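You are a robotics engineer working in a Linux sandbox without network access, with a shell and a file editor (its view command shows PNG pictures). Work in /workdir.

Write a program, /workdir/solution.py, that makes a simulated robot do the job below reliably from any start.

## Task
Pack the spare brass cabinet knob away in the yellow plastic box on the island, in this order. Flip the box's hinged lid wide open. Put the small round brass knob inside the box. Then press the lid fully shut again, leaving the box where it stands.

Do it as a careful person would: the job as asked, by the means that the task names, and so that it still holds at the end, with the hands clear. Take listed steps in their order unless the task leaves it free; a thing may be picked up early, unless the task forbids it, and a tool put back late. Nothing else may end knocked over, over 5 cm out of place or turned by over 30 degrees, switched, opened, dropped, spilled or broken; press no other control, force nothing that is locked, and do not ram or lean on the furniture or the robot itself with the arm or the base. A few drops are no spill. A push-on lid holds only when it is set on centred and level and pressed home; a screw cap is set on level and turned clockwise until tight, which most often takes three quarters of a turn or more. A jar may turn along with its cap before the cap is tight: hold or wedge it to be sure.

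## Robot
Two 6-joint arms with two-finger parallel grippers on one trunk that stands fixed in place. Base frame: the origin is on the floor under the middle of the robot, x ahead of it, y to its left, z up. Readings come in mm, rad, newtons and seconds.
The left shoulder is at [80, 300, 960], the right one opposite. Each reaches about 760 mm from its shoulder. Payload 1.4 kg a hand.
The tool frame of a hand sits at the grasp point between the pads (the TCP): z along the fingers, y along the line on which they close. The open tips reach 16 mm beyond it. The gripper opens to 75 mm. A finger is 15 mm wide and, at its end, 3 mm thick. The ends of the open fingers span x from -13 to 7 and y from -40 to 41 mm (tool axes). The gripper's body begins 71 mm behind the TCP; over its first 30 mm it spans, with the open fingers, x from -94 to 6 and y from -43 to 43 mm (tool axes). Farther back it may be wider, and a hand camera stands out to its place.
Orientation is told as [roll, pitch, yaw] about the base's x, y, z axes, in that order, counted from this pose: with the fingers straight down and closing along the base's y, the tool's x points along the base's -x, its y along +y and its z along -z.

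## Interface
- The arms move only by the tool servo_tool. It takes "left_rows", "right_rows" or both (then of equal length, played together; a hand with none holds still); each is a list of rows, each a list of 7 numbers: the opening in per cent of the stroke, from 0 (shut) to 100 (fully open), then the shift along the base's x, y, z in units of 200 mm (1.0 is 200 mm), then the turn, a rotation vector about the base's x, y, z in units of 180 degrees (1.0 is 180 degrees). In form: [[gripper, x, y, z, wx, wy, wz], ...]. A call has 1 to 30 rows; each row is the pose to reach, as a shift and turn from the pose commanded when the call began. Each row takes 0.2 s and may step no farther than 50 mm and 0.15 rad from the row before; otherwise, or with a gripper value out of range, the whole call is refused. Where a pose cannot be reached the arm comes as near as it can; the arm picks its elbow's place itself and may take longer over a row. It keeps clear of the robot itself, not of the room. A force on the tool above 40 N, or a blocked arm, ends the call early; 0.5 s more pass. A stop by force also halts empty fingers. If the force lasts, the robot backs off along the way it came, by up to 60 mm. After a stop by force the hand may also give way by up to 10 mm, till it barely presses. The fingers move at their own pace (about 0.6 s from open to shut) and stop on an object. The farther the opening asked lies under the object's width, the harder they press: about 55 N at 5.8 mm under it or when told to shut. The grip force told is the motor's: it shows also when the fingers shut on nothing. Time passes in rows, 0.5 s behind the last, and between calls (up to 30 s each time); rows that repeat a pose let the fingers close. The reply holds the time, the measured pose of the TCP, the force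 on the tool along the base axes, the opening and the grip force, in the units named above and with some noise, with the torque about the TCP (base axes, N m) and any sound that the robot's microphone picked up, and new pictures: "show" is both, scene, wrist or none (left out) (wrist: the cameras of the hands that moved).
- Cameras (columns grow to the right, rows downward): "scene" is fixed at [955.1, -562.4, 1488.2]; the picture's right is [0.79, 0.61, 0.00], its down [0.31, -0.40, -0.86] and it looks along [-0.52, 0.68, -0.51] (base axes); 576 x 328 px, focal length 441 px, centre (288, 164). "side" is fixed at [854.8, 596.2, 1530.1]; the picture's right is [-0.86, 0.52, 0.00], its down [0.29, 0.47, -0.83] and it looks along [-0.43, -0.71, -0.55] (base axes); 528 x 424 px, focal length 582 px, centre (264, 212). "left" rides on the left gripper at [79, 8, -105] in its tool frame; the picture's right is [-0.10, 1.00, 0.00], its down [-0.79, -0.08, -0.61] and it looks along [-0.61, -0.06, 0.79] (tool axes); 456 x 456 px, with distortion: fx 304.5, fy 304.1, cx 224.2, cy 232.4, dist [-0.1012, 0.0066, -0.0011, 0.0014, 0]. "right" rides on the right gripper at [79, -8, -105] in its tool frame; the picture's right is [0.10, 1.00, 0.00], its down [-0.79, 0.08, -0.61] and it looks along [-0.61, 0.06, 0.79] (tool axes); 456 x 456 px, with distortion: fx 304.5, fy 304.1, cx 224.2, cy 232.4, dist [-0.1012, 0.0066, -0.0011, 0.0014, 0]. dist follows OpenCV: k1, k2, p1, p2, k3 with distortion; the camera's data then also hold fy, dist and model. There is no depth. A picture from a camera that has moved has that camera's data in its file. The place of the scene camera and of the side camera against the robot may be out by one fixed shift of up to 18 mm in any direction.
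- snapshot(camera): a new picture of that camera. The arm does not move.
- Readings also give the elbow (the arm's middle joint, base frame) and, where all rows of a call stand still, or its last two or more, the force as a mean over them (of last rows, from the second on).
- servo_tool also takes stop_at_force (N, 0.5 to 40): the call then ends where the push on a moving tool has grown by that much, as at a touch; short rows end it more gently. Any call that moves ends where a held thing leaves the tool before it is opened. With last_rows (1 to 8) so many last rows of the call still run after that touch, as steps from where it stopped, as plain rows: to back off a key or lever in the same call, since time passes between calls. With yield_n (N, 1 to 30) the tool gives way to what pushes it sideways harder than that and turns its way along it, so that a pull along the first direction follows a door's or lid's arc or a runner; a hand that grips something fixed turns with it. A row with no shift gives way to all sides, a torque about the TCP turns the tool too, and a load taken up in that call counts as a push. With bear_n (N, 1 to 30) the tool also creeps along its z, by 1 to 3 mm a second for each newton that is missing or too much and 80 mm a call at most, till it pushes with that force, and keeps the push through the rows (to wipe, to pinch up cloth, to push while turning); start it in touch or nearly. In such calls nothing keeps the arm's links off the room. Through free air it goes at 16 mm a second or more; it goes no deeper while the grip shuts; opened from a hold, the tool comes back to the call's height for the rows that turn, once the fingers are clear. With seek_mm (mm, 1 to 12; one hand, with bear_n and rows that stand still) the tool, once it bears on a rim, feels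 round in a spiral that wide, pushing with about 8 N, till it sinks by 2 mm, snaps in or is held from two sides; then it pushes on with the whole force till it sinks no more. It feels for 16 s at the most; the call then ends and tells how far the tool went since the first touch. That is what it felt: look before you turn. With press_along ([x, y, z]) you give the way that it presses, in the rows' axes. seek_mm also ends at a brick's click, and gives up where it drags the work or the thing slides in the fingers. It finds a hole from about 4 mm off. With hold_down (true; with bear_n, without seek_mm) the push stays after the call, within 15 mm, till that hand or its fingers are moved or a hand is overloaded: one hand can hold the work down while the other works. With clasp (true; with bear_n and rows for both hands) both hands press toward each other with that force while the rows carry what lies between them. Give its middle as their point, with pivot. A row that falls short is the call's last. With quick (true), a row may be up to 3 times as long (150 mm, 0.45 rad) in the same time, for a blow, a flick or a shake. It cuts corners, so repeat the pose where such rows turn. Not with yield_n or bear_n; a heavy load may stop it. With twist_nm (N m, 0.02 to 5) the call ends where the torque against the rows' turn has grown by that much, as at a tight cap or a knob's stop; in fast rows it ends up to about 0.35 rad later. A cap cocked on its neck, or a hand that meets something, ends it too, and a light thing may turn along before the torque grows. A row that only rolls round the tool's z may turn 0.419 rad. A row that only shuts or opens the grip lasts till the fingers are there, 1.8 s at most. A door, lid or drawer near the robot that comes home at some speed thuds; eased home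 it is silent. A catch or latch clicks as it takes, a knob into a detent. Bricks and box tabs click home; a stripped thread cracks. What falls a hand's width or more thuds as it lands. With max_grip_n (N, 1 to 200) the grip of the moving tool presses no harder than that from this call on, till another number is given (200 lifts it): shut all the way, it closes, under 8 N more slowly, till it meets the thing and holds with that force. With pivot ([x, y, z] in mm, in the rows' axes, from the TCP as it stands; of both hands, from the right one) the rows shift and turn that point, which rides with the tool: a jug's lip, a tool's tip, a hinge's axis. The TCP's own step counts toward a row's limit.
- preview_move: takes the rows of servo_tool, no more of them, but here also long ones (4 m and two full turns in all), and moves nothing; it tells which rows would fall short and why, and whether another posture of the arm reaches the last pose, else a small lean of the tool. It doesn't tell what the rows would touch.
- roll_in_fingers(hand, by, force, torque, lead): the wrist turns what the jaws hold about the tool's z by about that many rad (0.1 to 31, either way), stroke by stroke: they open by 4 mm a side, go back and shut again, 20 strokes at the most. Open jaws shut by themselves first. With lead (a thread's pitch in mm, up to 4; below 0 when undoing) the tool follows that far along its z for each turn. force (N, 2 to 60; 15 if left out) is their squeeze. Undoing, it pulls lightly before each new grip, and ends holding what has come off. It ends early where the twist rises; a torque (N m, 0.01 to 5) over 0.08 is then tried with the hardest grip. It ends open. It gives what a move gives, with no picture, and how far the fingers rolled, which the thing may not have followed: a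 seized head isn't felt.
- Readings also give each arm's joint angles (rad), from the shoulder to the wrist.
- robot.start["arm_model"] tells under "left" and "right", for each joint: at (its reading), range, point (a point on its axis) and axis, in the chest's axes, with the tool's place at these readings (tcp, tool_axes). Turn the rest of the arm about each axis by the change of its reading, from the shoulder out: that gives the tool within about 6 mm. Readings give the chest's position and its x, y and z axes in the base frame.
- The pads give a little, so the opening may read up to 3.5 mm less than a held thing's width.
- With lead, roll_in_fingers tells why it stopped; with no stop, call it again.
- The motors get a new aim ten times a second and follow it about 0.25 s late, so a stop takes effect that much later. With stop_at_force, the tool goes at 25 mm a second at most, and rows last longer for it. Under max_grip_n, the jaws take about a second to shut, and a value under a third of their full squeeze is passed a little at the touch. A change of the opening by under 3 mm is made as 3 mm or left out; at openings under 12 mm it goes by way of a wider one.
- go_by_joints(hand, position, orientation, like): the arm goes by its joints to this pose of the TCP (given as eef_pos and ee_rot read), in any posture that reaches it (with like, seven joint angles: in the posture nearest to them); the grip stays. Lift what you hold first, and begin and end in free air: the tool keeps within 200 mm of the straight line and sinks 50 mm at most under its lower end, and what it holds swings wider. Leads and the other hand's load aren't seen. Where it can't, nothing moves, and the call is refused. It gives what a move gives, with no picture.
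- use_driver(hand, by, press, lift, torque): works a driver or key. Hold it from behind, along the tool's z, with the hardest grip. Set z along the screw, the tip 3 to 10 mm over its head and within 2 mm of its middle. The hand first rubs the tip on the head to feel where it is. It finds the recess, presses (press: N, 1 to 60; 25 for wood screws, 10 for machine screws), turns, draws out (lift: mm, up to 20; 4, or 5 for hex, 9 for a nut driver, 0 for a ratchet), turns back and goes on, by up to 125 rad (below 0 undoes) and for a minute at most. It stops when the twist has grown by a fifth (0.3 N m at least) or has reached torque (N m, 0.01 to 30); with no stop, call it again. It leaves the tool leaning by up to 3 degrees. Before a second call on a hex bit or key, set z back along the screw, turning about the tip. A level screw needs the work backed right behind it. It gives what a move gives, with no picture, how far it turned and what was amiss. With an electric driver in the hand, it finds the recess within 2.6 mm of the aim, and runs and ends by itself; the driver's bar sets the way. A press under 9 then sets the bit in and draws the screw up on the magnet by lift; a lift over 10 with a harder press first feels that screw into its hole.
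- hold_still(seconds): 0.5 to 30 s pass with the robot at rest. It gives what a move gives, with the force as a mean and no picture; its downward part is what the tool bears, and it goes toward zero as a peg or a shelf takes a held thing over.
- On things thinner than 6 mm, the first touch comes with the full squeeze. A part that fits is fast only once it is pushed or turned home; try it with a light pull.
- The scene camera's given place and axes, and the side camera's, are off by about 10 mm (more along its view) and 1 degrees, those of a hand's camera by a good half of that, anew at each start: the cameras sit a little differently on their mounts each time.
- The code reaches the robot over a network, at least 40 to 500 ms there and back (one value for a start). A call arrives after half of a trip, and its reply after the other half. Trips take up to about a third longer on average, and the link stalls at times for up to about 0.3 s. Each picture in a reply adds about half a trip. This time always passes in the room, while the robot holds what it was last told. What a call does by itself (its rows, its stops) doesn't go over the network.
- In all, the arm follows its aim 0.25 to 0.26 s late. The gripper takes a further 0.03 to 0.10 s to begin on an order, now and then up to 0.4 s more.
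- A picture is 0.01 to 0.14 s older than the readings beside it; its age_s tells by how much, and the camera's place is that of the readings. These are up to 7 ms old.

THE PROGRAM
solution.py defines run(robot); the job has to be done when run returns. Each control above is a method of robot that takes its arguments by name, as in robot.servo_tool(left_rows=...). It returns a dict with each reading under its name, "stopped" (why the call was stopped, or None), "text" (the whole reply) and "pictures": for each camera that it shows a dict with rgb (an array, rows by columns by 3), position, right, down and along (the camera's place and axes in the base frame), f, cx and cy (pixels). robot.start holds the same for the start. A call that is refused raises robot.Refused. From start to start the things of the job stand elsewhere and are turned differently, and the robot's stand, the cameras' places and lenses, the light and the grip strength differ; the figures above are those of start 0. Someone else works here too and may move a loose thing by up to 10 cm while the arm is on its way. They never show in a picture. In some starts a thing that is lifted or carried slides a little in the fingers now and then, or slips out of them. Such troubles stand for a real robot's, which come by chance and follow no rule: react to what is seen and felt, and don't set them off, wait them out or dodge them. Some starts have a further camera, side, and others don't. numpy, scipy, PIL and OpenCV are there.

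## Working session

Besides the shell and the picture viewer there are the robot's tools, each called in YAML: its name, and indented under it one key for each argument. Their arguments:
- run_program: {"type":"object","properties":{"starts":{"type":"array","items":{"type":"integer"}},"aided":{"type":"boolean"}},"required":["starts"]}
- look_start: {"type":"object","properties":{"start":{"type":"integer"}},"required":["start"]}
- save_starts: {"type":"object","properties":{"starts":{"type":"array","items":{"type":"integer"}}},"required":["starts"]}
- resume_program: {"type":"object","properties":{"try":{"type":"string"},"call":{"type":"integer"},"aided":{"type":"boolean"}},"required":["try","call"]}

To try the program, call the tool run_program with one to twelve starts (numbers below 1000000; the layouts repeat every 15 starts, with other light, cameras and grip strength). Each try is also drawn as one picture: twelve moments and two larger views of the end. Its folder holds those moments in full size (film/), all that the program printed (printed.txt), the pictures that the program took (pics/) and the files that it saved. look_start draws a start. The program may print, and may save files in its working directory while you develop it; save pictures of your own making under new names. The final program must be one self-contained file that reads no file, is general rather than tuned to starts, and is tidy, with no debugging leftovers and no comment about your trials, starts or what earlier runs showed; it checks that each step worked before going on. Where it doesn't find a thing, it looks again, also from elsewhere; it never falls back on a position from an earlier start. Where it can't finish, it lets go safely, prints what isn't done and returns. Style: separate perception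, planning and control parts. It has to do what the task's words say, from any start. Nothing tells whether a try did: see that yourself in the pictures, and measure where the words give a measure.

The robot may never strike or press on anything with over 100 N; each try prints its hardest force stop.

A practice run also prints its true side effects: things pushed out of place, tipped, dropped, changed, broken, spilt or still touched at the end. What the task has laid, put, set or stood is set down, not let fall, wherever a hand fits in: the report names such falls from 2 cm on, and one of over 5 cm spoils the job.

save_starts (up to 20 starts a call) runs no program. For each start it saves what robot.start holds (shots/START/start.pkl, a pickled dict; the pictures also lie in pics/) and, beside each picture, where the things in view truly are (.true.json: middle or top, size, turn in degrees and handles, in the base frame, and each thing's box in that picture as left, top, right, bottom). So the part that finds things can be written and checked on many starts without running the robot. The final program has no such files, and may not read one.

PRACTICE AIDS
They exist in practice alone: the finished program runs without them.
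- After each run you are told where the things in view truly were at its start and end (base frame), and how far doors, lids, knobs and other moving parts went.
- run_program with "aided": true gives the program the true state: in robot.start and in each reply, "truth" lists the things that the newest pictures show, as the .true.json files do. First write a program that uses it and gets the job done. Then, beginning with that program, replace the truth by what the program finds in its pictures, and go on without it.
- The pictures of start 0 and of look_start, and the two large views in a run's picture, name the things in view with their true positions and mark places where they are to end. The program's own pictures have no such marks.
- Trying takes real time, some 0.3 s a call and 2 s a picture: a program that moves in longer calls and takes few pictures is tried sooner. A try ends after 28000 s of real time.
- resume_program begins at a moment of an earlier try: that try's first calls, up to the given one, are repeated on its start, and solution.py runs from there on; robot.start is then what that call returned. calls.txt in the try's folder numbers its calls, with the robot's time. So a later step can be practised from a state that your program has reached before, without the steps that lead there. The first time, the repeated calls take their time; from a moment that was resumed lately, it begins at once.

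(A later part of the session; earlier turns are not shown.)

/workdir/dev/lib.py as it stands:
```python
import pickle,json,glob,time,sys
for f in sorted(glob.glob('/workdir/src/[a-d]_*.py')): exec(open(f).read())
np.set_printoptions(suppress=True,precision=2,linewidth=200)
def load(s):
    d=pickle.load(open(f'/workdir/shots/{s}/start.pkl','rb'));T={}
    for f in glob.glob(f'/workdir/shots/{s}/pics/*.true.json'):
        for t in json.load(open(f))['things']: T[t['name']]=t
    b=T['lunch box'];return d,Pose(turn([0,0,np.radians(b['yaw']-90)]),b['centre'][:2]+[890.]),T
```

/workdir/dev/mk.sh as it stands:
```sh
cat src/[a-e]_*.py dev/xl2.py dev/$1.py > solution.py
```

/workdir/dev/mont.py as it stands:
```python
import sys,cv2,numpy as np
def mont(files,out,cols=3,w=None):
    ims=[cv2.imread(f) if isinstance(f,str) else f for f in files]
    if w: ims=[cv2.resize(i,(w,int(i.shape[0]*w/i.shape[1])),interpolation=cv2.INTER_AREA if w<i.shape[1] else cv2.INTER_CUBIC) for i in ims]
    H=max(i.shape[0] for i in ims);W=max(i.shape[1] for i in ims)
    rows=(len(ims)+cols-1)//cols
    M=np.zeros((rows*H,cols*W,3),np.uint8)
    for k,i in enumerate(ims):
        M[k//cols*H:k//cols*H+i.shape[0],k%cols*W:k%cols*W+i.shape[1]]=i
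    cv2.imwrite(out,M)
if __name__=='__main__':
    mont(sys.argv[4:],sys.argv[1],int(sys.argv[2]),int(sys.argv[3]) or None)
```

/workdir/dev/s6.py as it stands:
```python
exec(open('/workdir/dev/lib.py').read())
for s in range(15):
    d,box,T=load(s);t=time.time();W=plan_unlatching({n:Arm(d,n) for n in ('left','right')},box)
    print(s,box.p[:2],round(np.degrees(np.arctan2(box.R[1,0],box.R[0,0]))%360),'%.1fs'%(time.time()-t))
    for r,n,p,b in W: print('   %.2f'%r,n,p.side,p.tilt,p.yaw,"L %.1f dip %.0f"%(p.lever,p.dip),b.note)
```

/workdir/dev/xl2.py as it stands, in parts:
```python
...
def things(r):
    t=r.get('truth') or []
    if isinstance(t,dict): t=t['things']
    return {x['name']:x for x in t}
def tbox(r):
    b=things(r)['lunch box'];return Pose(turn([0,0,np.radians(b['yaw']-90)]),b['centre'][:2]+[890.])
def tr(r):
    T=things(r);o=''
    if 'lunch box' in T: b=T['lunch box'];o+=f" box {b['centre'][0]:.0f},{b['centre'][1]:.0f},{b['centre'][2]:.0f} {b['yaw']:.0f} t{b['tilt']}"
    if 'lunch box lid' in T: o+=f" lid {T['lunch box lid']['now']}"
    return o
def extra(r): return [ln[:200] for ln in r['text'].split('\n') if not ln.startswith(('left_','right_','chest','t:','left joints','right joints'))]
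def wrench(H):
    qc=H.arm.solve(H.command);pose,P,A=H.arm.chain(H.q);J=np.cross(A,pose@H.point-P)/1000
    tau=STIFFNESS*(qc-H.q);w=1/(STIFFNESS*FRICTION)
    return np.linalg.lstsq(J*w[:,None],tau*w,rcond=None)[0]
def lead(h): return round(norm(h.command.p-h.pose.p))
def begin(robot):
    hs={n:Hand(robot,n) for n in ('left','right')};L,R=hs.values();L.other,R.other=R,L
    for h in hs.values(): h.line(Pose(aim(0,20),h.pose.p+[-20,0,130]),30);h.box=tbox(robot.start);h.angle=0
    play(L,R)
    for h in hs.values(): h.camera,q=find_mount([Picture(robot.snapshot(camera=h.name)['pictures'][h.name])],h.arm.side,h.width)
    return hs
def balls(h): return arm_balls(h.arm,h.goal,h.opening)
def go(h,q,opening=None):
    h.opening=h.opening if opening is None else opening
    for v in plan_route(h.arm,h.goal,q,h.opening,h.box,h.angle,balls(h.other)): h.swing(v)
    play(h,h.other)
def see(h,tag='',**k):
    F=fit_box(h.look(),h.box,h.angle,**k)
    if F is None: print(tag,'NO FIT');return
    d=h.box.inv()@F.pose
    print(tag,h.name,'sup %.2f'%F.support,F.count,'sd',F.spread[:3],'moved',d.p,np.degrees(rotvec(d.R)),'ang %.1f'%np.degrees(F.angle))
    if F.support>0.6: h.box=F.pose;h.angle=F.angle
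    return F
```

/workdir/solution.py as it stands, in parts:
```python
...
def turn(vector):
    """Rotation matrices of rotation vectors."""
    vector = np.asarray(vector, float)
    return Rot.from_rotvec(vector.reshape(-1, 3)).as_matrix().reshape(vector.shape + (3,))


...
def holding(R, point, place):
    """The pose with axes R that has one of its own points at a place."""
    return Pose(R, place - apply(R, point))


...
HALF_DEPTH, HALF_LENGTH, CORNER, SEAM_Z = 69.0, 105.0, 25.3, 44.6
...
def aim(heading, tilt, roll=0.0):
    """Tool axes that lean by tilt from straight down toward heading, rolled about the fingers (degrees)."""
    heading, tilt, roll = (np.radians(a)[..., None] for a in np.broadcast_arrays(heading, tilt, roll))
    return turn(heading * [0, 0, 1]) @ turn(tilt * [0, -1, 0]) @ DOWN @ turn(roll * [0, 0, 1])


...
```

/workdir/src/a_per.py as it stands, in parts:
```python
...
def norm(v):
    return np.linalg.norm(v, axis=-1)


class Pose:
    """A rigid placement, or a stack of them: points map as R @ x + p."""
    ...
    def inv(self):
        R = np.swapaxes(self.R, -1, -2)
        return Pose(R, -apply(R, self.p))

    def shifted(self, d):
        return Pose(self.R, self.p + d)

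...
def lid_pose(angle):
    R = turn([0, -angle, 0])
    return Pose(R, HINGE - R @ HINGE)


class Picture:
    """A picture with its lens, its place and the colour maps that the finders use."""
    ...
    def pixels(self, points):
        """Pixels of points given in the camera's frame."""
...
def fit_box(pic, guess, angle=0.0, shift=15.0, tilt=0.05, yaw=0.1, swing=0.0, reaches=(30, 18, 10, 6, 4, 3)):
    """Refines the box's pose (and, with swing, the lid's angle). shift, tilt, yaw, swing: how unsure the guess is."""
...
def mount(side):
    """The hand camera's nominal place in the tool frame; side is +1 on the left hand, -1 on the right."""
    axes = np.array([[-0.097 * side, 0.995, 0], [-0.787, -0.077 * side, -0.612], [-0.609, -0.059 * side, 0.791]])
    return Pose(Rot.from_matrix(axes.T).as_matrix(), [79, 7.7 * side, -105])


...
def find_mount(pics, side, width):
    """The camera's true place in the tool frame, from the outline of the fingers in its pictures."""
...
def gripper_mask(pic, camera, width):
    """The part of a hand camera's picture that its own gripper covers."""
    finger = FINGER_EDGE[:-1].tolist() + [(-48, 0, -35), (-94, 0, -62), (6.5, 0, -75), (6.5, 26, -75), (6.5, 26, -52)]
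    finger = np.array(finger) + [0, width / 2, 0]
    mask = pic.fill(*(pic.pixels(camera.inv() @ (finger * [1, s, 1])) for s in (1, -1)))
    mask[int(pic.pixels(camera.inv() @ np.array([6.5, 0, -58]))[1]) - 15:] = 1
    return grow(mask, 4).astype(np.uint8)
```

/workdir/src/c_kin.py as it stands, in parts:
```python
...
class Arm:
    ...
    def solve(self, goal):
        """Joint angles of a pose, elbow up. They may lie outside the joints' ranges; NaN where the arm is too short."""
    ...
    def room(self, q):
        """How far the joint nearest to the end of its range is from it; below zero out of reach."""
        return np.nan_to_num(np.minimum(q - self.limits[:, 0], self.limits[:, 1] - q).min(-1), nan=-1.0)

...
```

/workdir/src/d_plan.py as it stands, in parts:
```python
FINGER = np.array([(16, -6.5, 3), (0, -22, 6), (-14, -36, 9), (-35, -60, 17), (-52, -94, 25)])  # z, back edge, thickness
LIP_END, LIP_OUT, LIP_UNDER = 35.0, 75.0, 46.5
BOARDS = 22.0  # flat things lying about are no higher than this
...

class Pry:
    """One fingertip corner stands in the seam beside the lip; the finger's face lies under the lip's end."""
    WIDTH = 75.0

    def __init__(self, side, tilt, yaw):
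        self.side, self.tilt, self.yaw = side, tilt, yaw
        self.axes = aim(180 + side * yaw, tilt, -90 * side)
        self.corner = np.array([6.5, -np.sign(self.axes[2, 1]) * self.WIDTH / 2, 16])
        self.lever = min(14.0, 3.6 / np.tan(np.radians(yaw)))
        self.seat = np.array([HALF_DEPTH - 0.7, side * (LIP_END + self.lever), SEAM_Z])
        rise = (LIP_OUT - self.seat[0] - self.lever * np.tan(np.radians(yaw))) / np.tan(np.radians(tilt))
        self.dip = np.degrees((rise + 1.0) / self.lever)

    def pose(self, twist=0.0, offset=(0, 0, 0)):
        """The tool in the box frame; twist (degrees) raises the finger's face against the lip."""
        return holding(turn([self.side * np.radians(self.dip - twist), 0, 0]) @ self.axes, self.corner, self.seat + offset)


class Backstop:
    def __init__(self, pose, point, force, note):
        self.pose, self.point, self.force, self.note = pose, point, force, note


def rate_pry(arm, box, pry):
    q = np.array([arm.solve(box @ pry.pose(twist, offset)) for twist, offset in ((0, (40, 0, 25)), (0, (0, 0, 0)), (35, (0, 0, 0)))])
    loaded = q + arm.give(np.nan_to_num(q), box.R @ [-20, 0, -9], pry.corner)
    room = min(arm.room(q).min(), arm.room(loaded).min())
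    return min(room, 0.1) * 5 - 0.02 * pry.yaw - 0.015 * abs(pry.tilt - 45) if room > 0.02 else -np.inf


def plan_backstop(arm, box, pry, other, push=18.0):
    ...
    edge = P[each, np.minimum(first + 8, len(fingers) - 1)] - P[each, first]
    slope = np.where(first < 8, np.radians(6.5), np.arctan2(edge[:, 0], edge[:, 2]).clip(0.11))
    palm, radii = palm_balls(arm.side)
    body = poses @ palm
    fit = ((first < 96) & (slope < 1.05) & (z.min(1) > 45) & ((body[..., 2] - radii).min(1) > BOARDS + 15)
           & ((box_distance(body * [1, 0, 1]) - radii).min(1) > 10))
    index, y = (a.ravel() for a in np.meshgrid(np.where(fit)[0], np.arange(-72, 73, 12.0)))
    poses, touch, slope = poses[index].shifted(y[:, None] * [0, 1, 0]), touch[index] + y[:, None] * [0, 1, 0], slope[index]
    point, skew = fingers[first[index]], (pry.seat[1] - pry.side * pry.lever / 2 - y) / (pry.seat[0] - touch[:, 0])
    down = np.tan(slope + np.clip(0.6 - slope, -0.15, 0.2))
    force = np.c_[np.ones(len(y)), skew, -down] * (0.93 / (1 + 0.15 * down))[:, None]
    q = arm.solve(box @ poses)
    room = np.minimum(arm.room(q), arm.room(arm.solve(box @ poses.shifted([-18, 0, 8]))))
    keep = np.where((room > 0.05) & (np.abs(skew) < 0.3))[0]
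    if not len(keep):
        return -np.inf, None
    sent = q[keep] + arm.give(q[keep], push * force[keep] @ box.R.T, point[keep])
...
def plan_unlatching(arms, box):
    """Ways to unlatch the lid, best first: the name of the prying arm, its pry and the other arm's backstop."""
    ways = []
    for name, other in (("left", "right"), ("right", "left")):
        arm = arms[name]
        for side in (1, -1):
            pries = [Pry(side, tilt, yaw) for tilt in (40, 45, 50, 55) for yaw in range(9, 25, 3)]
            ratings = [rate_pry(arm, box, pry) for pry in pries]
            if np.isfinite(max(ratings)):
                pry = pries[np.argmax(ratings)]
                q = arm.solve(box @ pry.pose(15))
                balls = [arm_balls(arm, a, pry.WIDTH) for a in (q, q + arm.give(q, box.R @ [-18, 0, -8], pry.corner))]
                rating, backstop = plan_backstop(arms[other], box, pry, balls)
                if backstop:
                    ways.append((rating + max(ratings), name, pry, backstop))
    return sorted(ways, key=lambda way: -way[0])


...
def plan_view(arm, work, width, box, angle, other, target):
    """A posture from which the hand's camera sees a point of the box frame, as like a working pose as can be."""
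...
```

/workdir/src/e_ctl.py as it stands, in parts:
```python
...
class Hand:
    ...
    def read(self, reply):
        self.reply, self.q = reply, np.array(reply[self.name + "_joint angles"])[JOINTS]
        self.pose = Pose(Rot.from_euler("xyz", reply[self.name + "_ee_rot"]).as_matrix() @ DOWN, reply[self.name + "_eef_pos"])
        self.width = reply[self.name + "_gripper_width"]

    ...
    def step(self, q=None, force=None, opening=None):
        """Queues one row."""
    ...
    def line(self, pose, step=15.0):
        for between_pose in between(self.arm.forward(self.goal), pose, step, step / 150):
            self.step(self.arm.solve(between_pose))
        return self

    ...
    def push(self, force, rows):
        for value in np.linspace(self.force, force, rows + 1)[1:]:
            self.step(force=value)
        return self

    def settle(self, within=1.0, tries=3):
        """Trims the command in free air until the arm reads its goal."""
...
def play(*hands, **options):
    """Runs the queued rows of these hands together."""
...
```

```bash
cd /workdir; for s in 4 6 5; do head -9 runs/027_start$s/printed.txt | cut -c1-190; ls runs/027_start$s/pics | grep png | tr '\n' ' '; echo; done
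```

```text
left 1 45 15 room 0.50 lead 18 gap 55 slope 6 y 48.0 skew -0.05 z [ 0.9 -0.1 -0.4] x [ 0.1  1.  -0. ]
bview right sup 0.72 148 sd [0.3 0.2 0.3] moved [ -1.2   0.8 -10. ] [ 2.4  1.  -0.7] ang 0.0
view left sup 0.94 203 sd [0.2 0.2 0.2] moved [ 1.1  4.8 -4.3] [ 2.3 -1.7 -0.1] ang 0.0
near left sup 0.93 211 sd [0.2 0.2 0.2] moved [ 1.6 -1.3  0.4] [-0.1 -0.1  0. ] ang 0.0
close left sup 0.75 151 sd [0.3 0.2 0.3] moved [-2.1  0.  -0. ] [-0.1 -0.1  0. ] ang 0.0
touch A [67.6 49.3 43.8] dip 17.7 back [-67.3  50.2  56.2] F [0.  0.1 0. ] M [-0.   0.7 -0.3] Fb [ 2.  -0.7 -0. ] 2 3  box 440,-30,912 170 t0 lid -0.0
N4 A [64.1 50.1 43.6] dip 17.7 back [-65.3  50.4  55.2] F [-2.9  0.1 -0.5] M [-0.1 -0.  -0.7] Fb [ 2.5 -0.1 -0.9] 10 4  box 440,-32,912 170 t0 lid -0.0
N8 A [62.7 50.2 43.8] dip 17.6 back [-65.9  48.9  52. ] F [-6.4  0.  -1.9] M [ 0.7 -2.4 -1.4] Fb [ 5.9 -0.6 -1.4] 20 6  box 440,-32,912 170 t0 lid -0.0
N12 A [61.9 50.5 43.7] dip 17.5 back [-66.1  48.2  49.8] F [-10.1   0.2  -3.7] M [ 0.4 -3.7 -2.1] Fb [ 8.8 -0.3 -1.9] 31 11  box 440,-32,912 170 t0 lid 0.0
000_left.png 000_right.png 000_scene.png 000_side.png 002_left.png 003_right.png 006_right.png 014_left.png 017_left.png 023_left.png 027_left.png 027_right.png 034_left.png 034_right.png 035_left.png 036_left.png 037_left.png 038_left.png 040_left.png 041_left.png 042_left.png 043_left.png 044_left.png 046_left.png 047_left.png 047_right.png 048_left.png 048_right.png 048_scene.png 
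left 1 45 9 room 0.62 lead 67 gap 49 slope 6 y 48.0 skew -0.04 z [ 0.7 -0.6 -0.3] x [ 0.6  0.8 -0. ]
bview right sup 0.71 122 sd [0.5 0.4 0.3] moved [ 1.8  5.  10.6] [-0.4 -3.3  1. ] ang 0.0
view left sup 0.93 241 sd [0.2 0.1 0.2] moved [-2.4 -1.1  7.2] [-1.2  1.4  0.2] ang 0.0
near left sup 0.96 243 sd [0.3 0.1 0.2] moved [-0.  -0.2  1.4] [-0.1  0.1 -0. ] ang 0.0
close left sup 0.86 192 sd [0.3 0.1 0.3] moved [ 2.1 -0.5 -0.5] [ 0.1 -0.1  0.1] ang 0.0
touch A [69.2 46.8 47.7] dip 21.9 back [-68.2  48.3  59.7] F [-1.6  0.1 -0.9] M [ 0.2  0.7 -0.7] Fb [ 1.5 -1.5 -0.2] 5 4  box 516,64,912 -163 t0 lid -0.0
N4 A [64.8 46.5 45.4] dip 21.6 back [-64.7  50.9  55.6] F [-3.3  0.4 -1.3] M [ 0.3 -0.4 -1.5] Fb [ 3.8 -0.8 -0.6] 9 13  box 518,63,912 -164 t0 lid -0.0
N8 A [64.  47.1 45.6] dip 21.7 back [-63.9  50.2  55.2] F [-7.   1.  -2.6] M [-0.6 -3.4 -0.9] Fb [ 6.5 -0.9 -1.6] 19 24  box 518,63,912 -164 t0 lid -0.0
N12 A [63.2 47.2 45.5] dip 21.7 back [-63.   51.4  53.4] F [-10.7   0.9  -4.3] M [ 1.  -3.8 -2.3] Fb [ 9.7 -0.9 -1.9] 27 37  box 518,63,912 -164 t0 lid -0.0
000_left.png 000_right.png 000_scene.png 000_side.png 002_left.png 003_right.png 006_right.png 014_left.png 017_left.png 023_left.png 028_left.png 028_right.png 035_left.png 035_right.png 036_left.png 037_left.png 038_left.png 039_left.png 041_left.png 042_left.png 043_left.png 044_left.png 045_left.png 047_left.png 048_left.png 049_left.png 049_right.png 050_left.png 050_right.png 050_scene.png 
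right -1 45 9 room 0.69 lead 90 gap 51 slope 6 y -60.0 skew 0.13 z [ 0.3  0.8 -0.5] x [ 1.  -0.2  0.2]
bview left sup 0.93 141 sd [0.3 0.7 0.6] moved [2.2 1.9 1.5] [ 1.9  1.4 -2.1] ang 0.0
view right sup 0.72 159 sd [0.3 0.3 0.4] moved [  0.7  -0.2 -11.7] [-2.  -2.3 -1.7] ang 0.0
near right sup 0.63 122 sd [0.5 0.3 0.5] moved [ 1.2 10.5  1.5] [-1.  -0.   0.6] ang 0.0
close right sup 0.59 120 sd [0.4 0.3 0.4] moved [1.  1.3 1.9] [-0.9 -0.2 -0.1] ang 0.0
touch A [ 69.9 -50.3  47. ] dip 22.3 back [-65.7 -61.3  55.1] F [-0.8 -0.5 -0.7] M [-0.   0.4  0.6] Fb [ 0.3  0.8 -0.4] 4 5  box 536,8,911 -32 t0 lid -0.0
N4 A [ 67.1 -50.6  45.6] dip 22.6 back [-63.3 -61.5  54.1] F [-4.  -0.5 -1.5] M [-0.1 -1.6  1.4] Fb [ 3.1  0.3 -0.8] 9 18  box 536,8,912 -32 t0 lid -0.0
N8 A [ 65.9 -50.5  45.9] dip 22.7 back [-62.  -60.9  54.7] F [-7.3 -0.6 -3.3] M [-1.  -3.1  2. ] Fb [ 6.3  0.3 -1.9] 17 37  box 536,9,912 -31 t0 lid -0.0
N12 A [ 65.4 -50.7  45.9] dip 22.7 back [-60.9 -61.8  53.3] F [-10.8  -1.1  -5. ] M [-1.6 -4.6  2.7] Fb [ 9.8  0.8 -2.9] 25 56  box 536,9,912 -31 t0 lid -0.0
000_left.png 000_right.png 000_scene.png 000_side.png 002_left.png 003_right.png 006_left.png 015_right.png 017_right.png 021_right.png 027_left.png 027_right.png 034_left.png 034_right.png 035_right.png 036_right.png 037_right.png 039_right.png 040_right.png 041_right.png 042_right.png 044_right.png 045_right.png 046_right.png 047_right.png 049_right.png 050_left.png 050_right.png 051_left.png 051_right.png 051_scene.png 
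```

```bash
cd /workdir; cat > dev/cm.py <<'E'
import sys,cv2,numpy as np
sys.path.insert(0,'/workdir/dev')
from mont import mont
# cm.py cols scale x0 y0 x1 y1 files
c,k,x0,y0,x1,y1=map(int,sys.argv[1:7]);ims=[]
for f in sys.argv[7:]:
    im=cv2.imread(f)[y0:y1,x0:x1];im=(255*(im/255.)**0.75).astype(np.uint8);im=cv2.resize(im,None,fx=k,fy=k,interpolation=cv2.INTER_CUBIC)
    cv2.putText(im,f.split('/')[-3][-7:]+' '+f.split('/')[-1][:5],(3,14),0,0.5,(255,0,255),1);ims.append(im)
mont(ims,'/workdir/dev/m.png',c)
E
R=runs/027_start; python dev/cm.py 4 2 40 120 200 260 ${R}4/pics/{023,034,040,044}_left.png ${R}6/pics/{023,035,042,047}_left.png;  cp dev/m.png dev/m1.png;  python dev/cm.py 4 1 0 0 456 330 ${R}4/pics/{023,034}_left.png ${R}6/pics/{023,042}_left.png ${R}5/pics/{021,034,044,049}_right.png
```

```text
(no output)
```

View /workdir/dev/m.png

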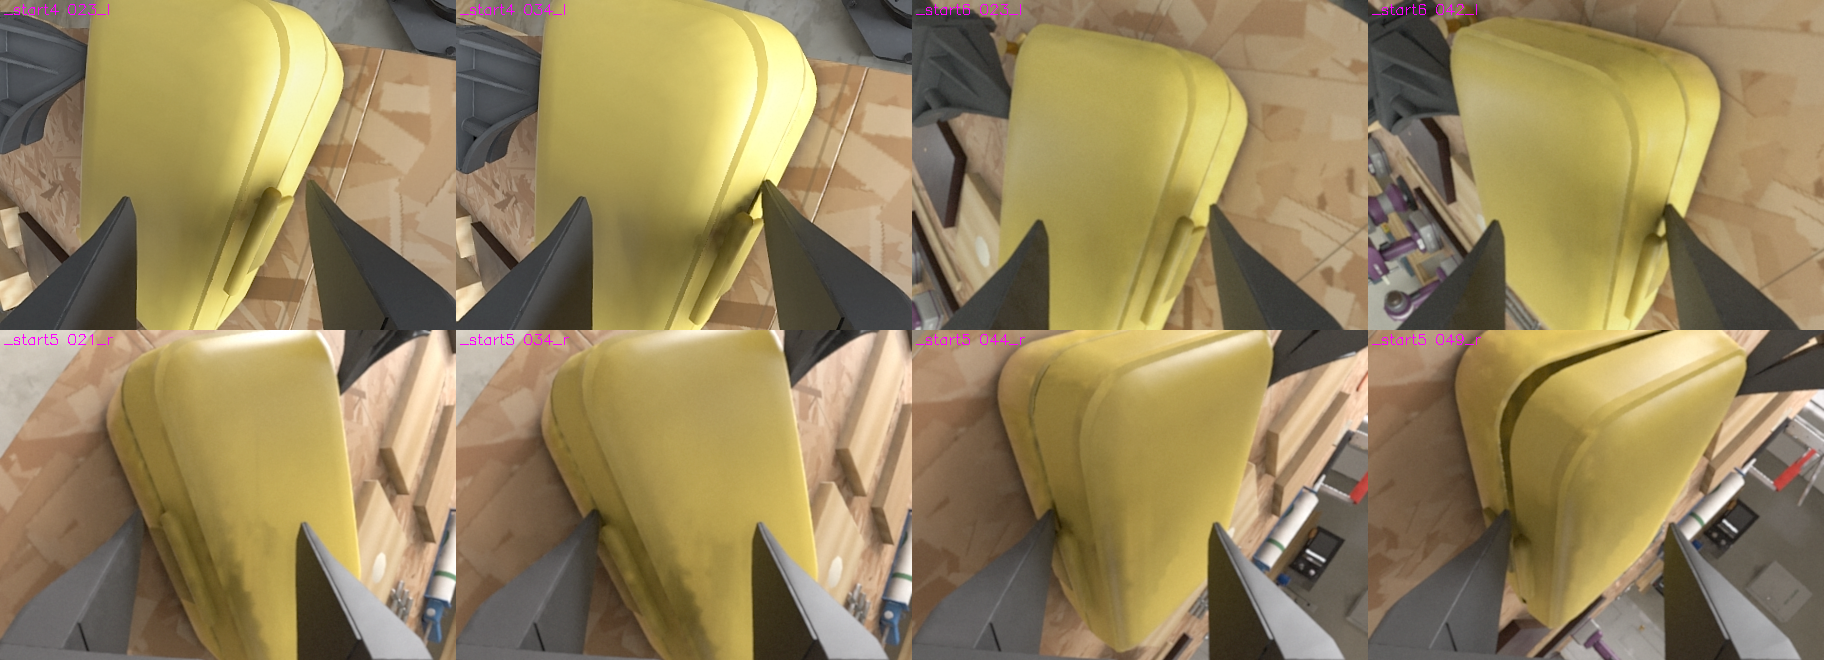

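```bash
cd /workdir; cat >> dev/lib.py <<'E'
def rpic(f):
    d=json.load(open(f[:-4]+'.json'));d['rgb']=cv2.imread(f)[...,::-1];return Picture(d)
def rmount(run,name):
    f=sorted(glob.glob(f'{run}/pics/*_{name}.png'))[1];return find_mount([rpic(f)],1 if name=='left' else -1,75)[0]
E
cat runs/027_start4/pics/034_left.json; echo; cat > dev/t9.py <<'E'
exec(open('/workdir/dev/lib.py').read())
sys.path.insert(0,'dev');from mont import mont
ims=[]
for s,name,side,ns in ((4,'left',1,(23,34,40,43)),(6,'left',1,(23,35,42,45)),(5,'right',-1,(21,34,41,46))):
    run=f'runs/027_start{s}';cam=rmount(run,name);d,box,T=load(s);pry=Pry(side,45,9)
    for n in ns:
        pic=rpic(f'{run}/pics/{n:03d}_{name}.png');pic.hidden=gripper_mask(pic,cam,75)
        tool=pic.place@mount(1 if name=='left' else -1).inv();pic.place=tool@cam
        F=fit_box(pic,box);F=fit_box(pic,F.pose,reaches=(10,6,4,3));box=F.pose;Tt=box.inv()@tool
        print(s,n,'%.2f'%F.support,F.spread[:3],'A',Tt@pry.corner,'e',Tt@(pry.corner-[13,0,0]))
        c=pic.pixels(cam.inv()@pry.corner);x0,y0=int(c[0])-40,int(c[1])-30;k=5
        im=cv2.resize((255*(pic.rgb[y0:y0+80,x0:x0+80,::-1]/255.)**.7).astype(np.uint8),None,fx=k,fy=k,interpolation=cv2.INTER_CUBIC)
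        def dr(P,col,closed=False):
            u=(pic.pixels(P)-[x0,y0]+.5)*k-.5;cv2.polylines(im,[np.round(u).astype(np.int32)],closed,col,1)
        S=pic.place.inv()@box
        dr(S@np.array([[69,side*35,46.5],[75,side*35,46.5],[75,side*35,55],[68,side*35,55]]),(255,0,0),True);dr(S@np.array([[75,side*35,46.5],[75,0,46.5]]),(255,0,0));dr(S@np.array([[69,side*35,44.6],[69,side*70,44.6]]),(0,0,255))
        dr(cam.inv()@(pry.corner+np.array([[0,0,-15],[0,0,0],[-13,0,0],[-23,0,-10]])),(0,255,0))
        ims.append(im)
mont(ims,'dev/m.png',4)
E
python dev/t9.py
```

```text
{"position": [361.0, 85.3, 1064.2], "right": [-0.1795, 0.7689, -0.6137], "down": [0.8789, 0.4056, 0.251], "along": [0.4419, -0.4944, -0.7486], "f": 304.5, "cx": 224.2, "cy": 232.4, "fy": 304.1, "dist": [-0.1012, 0.0066, -0.0011, 0.0014, 0], "model": "radial", "age_s": 0.022}
4 23 0.76 [0.26 0.22 0.26] A [82.02 46.7  50.82] e [85.35 34.69 47.12]
4 34 0.71 [0.27 0.21 0.31] A [67.43 49.13 44.67] e [70.6  37.1  40.88]
4 40 0.89 [0.19 0.13 0.15] A [67.21 49.37 43.57] e [70.18 36.72 43.38]
4 43 0.87 [0.16 0.16 0.12] A [67.03 49.35 43.33] e [69.94 36.88 45.58]
6 23 0.86 [0.31 0.15 0.3 ] A [79.16 47.8  52.63] e [81.14 35.88 47.81]
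6 35 0.87 [0.29 0.14 0.29] A [67.84 47.88 46.85] e [70.25 36.03 42.1 ]
6 42 0.82 [0.22 0.11 0.19] A [67.57 48.18 42.45] e [70.07 35.44 41.8 ]
6 45 0.91 [0.19 0.13 0.14] A [67.73 49.11 43.78] e [70.14 36.48 45.72]
5 21 0.66 [0.35 0.33 0.35] A [ 80.83 -40.41  48.53] e [ 82.67 -28.63  43.33]
5 34 0.64 [0.37 0.32 0.37] A [ 69.18 -41.51  45.07] e [ 71.86 -29.85  39.97]
5 41 0.70 [0.29 0.19 0.31] A [ 67.95 -41.6   42.8 ] e [ 71.1  -28.99  42.32]
5 46 0.78 [0.24 0.28 0.2 ] A [ 67.99 -41.31  40.13] e [ 71.27 -28.99  42.7 ]
```

View /workdir/dev/m.png

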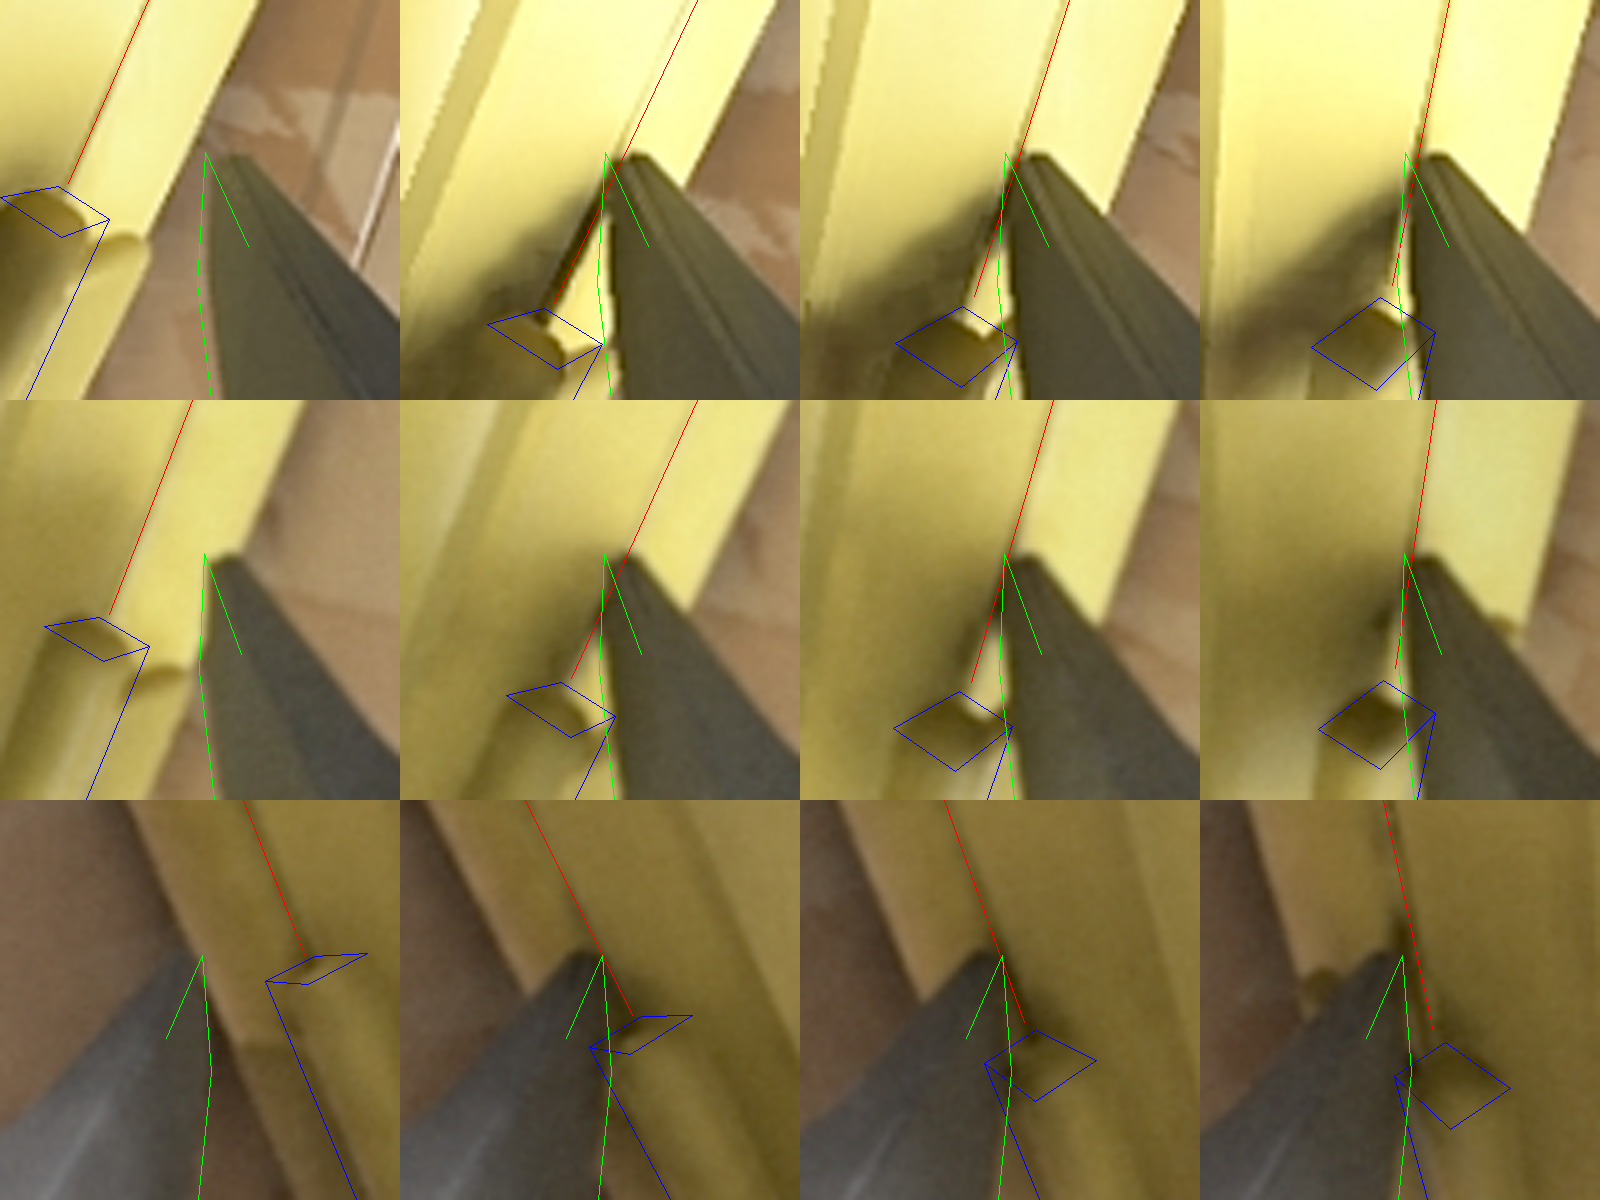

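```bash
cd /workdir; python - <<'E'
s=open('src/d_plan.py').read()
a=s.index('class Pry:');b=s.index('class Backstop:')
s=s[:a]+'''class Pry:
    """One fingertip corner stands in the seam beside the lip; the finger's face lies under the lip's end."""
    WIDTH, LEVER, DIP = 75.0, 11.0, 22.0

    def __init__(self, side, tilt, yaw):
        self.side, self.tilt, self.yaw = side, tilt, yaw
        self.corner = np.array([6.5, side * self.WIDTH / 2, 16])
        self.seat = np.array([HALF_DEPTH - 0.7, side * (LIP_END + self.LEVER), SEAM_Z])

    def pose(self, twist=0.0, offset=(0, 0, 0)):
        """The tool in the box frame; twist (degrees) raises the finger's face against the lip."""
        yaw = np.interp(twist, [0, 20], [self.yaw, 11 + 0.3 * max(self.yaw - 18, 0)])
        axes = turn([self.side * np.radians(self.DIP - twist), 0, 0]) @ aim(180 + self.side * yaw, self.tilt, -90 * self.side)
        return holding(axes, self.corner, self.seat + offset)


'''+s[b:]
s=s.replace("35.0, 75.0, 46.5","31.0, 75.0, 46.5").replace("pry.lever","pry.LEVER").replace("range(9, 25, 3)","range(14, 35, 4)").replace("(35, (0, 0, 0)))","(15, (0, 0, 0)), (50, (0, 0, 0)))").replace("0.02 * pry.yaw","0.02 * abs(pry.yaw - 18)").replace("(0, (40, 0, 25))","(0, (25, 0, 15))")
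open('src/d_plan.py','w').write(s)
E
sed -i 's/p.yaw,"L %.1f dip %.0f"%(p.lever,p.dip)/p.yaw/' dev/s6.py; python dev/s6.py | cut -c1-120; sh dev/mk.sh e24; python -c "
exec(open('/workdir/solution.py').read())
for side in (1,-1):
  pry=Pry(side,45,18)
  for a in (0,15,50): T=pry.pose(a);print(side,a,T@pry.corner,T@(pry.corner-[13,0,0]),T@(pry.corner*[1,-1,1]),T@[77,0,-115])
"
```

```text
0 [601.  80.] 127 0.4s
   -0.04 left 1 45 18 room 0.48 lead 88 gap 36 slope 6 y 72.0 skew -0.26 z [ 0.58 -0.74 -0.34] x [ 0.79  0.62 -0.  ]
1 [489. 128.] 202 0.5s
   -0.24 right 1 45 18 room 0.35 lead 84 gap 12 slope 7 y 36.0 skew 0.00 z [ 0.05  0.71 -0.71] x [0.74 0.45 0.5 ]
2 [510.  90.] 92 0.4s
   0.96 left 1 50 18 room 0.64 lead 53 gap 50 slope 6 y 36.0 skew 0.00 z [ 0.9  -0.35 -0.26] x [ 0.29  0.93 -0.25]
3 [493. 145.] 83 0.4s
   0.64 left 1 55 34 room 0.63 lead 34 gap 53 slope 6 y 36.0 skew 0.00 z [ 0.91  0.04 -0.42] x [-0.05  1.   -0.  ]
4 [440. -30.] 80 0.4s
   1.16 left 1 45 18 room 0.49 lead 22 gap 52 slope 6 y 36.0 skew 0.00 z [ 0.9  -0.07 -0.42] x [ 0.08  1.   -0.  ]
5 [536.   8.] 238 0.4s
   0.57 right -1 45 18 room 0.56 lead 79 gap 50 slope 6 y -60.0 skew 0.17 z [ 0.45  0.79 -0.42] x [ 0.87 -0.49 -0.  ]
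6 [515.  65.] 107 0.4s
   0.82 left 1 45 18 room 0.62 lead 65 gap 50 slope 6 y 48.0 skew -0.08 z [ 0.74 -0.58 -0.34] x [ 0.62  0.79 -0.  ]
7 [622.  88.] 141 0.3s
   -0.60 left 1 45 18 room 0.45 lead 113 gap 44 slope 6 y 72.0 skew -0.26 z [ 0.2  -0.84 -0.5 ] x [0.97 0.1  0.22]
8 [454.  -8.] 291 0.4s
   0.78 right -1 55 30 room 0.66 lead 15 gap 55 slope 6 y -36.0 skew -0.00 z [ 0.94  0.02 -0.34] x [-0.07 -0.97 -0.24]
9 [531.  29.] 217 0.7s
   0.43 right -1 45 14 room 0.53 lead 97 gap 46 slope 6 y -36.0 skew -0.00 z [ 0.11  0.9  -0.42] x [ 0.99 -0.12 -0.  ]
   -0.75 right 1 45 14 room 0.55 lead 97 gap 18 slope 6 y 36.0 skew 0.00 z [ 0.25  0.83 -0.5 ] x [ 0.96 -0.16  0.22]
10 [520.  82.] 205 0.5s
   -0.12 right 1 45 18 room 0.41 lead 81 gap 21 slope 6 y 24.0 skew 0.09 z [ 0.16  0.89 -0.42] x [ 0.98 -0.18 -0.  ]
11 [516. -68.] 75 0.4s
   0.52 left 1 55 34 room 0.36 lead 30 gap 45 slope 6 y 36.0 skew 0.00 z [ 0.94  0.03 -0.34] x [-0.03  1.   -0.  ]
12 [519. -75.] 279 0.4s
   0.71 right -1 55 30 room 0.53 lead 36 gap 51 slope 6 y -36.0 skew -0.00 z [ 0.94  0.03 -0.34] x [ 0.03 -1.   -0.  ]
13 [591.  82.] 153 0.3s
   -1.97 left 1 45 18 room 0.37 lead 139 gap 23 slope 6 y 60.0 skew -0.17 z [ 0.04 -0.82 -0.57] x [-0.28  0.54 -0.79]
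14 [499. 220.] 239 0.5s
   0.56 right -1 45 18 room 0.24 lead 58 gap 46 slope 6 y -60.0 skew 0.17 z [ 0.49  0.59 -0.64] x [0.41 0.5  0.77]
1 0 [68.3 42.  44.6] [72.3 30.5 40. ] [17.9  6.9 87.6] [109.4  78.5 187.8]
1 15 [68.3 42.  44.6] [71.2 29.4 43.1] [16.6 23.9 95.8] [117.2 110.2 173. ]
1 50 [68.3 42.  44.6] [70.8 30.7 50.6] [16.2 58.  96.2] [119.7 170.2 111.4]
-1 0 [ 68.3 -42.   44.6] [ 72.3 -30.5  40. ] [17.9 -6.9 87.6] [109.4 -78.5 187.8]
-1 15 [ 68.3 -42.   44.6] [ 71.2 -29.4  43.1] [ 16.6 -23.9  95.8] [ 117.2 -110.2  173. ]
-1 50 [ 68.3 -42.   44.6] [ 70.8 -30.7  50.6] [ 16.2 -58.   96.2] [ 119.7 -170.2  111.4]
```

```bash
cd /workdir; cat > dev/e25.py <<'E'
def lidnow(H): return things(H.reply)['lunch box lid']['now']
def run(robot):
    hs=begin(robot);b0=tbox(robot.start)
    _,name,pry,back=plan_unlatching({n:h.arm for n,h in hs.items()},b0)[0];H=hs[name];B=H.other;print(name,pry.side,pry.tilt,pry.yaw,back.note)
    H.point,B.point=pry.corner,back.point
    go(B,plan_view(B.arm,B.box@back.pose,0,B.box,0,balls(H),[-20,0,45]),30);see(B,'bview')
    go(B,B.arm.solve(B.box@back.pose.shifted([-18,0,8])),0)
    go(H,plan_view(H.arm,H.box@pry.pose(0),75,H.box,0,balls(B),[40,0,45]),75);see(H,'view')
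    go(H,H.arm.solve(H.box@pry.pose(0,[25,0,15])))
    def show(tag):
        T=H.box.inv()@H.pose;p=T@H.point
        print(tag,'A',p,'back',B.box.inv()@B.pose@B.point,'F',H.box.R.T@wrench(H),'M %.1f'%((H.box.R.T@H.reply[name+'_wrist_torque'])[0]*10*pry.side),'Fb',B.box.R.T@wrench(B),lead(H),lead(B),tr(H.reply),*extra(H.reply));return p
    for top in (5,8,12,17):
        B.line(B.box@back.pose.shifted([-5,0,0]),5);play(B,H);B.settle()
        see(H,'near',tilt=0.02,yaw=0.04)
        H.line(H.box@pry.pose(0,[8,0,3.5]),4);play(H,B);H.settle(0.7)
        B.line(B.box@back.pose,2);H.line(H.box@pry.pose(0,[0,0,3]),2);play(H,B)
        show('touch');la=lb=0;sk=back.force[1]/back.force[0]
        for N in np.linspace(0,top,int(top/4)+2)[1:]:
            H.push(H.box.R@[-N,-sk*N+la,-0.35*N],4);B.push(B.box.R@(back.force*N+[0,lb,0]),4);play(H,B);p0=H.box.inv()@H.pose@H.point
            la=-0.25*(p0[1]-pry.seat[1]);lb=-0.25*((B.box.inv()@B.pose@B.point)[1]-(back.pose@B.point)[1])
        show(f'N{top}')
        for k in range(1,9):
            for d in (-0.75,-0.5,-0.25,0): H.step(H.arm.solve(H.box@pry.pose(6.5*(k+d),[0,0,max(3-k,0)])))
            play(H,B,show='wrist' if k==3 else 'none');p=show(f'tw {6.5*k}')
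            if lidnow(H)>2.3 or things(H.reply)['lunch box']['tilt']>3 or norm(p-p0)>10: break
        H.push(np.zeros(3),10);B.push(np.zeros(3),10);play(H,B);show('unload')
        B.line(B.pose.shifted(B.box.R@[-15,0,5]));H.line(H.pose.shifted(H.box.R@[18,0,5]),4).line(H.box@pry.pose(0,[25,0,15]));play(H,B,show='wrist');show('out')
        if lidnow(H)>2: break
    else: return
    print('POPPED',top)
    B.line(B.pose.shifted([0,0,80]));play(B,H);go(B,B.arm.solve(Pose(aim(0,20),[360,330*B.arm.side,1030])))
    H.angle=0.045;see(H,'ajar',tilt=0.02,yaw=0.04)
    def at(th,depth,tilt=50):
        R=aim(180+pry.side*max(pry.yaw-18,0),tilt,-90*pry.side)
        return H.box@holding(R,pry.corner*[0,1,1],lid_pose(np.radians(th))@[69-depth,pry.side*15,43])
    H.line(at(1,-10),5).line(at(1,-1),3).line(at(8,0),3).line(at(10,10),3);play(H,B,show='wrist');print('in',tr(H.reply))
    th=10
    for to in (30,15,50,35,65,55,75,65,85,95):
        for t in np.linspace(th,to,int(abs(to-th)/4)+2)[1:]: H.step(H.arm.solve(at(t,10,50+max(t-30,0)*0.3)))
        th=to;play(H,B,show='wrist' if to in(50,95) else 'none');print(to,'room %.2f'%H.arm.room(H.goal),tr(H.reply),*extra(H.reply))
    H.read(robot.hold_still(seconds=2));print(tr(H.reply),*extra(H.reply))
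    for c in robot.start['pictures']: robot.snapshot(camera=c)
E
sh dev/mk.sh e25
```

```text
(no output)
```

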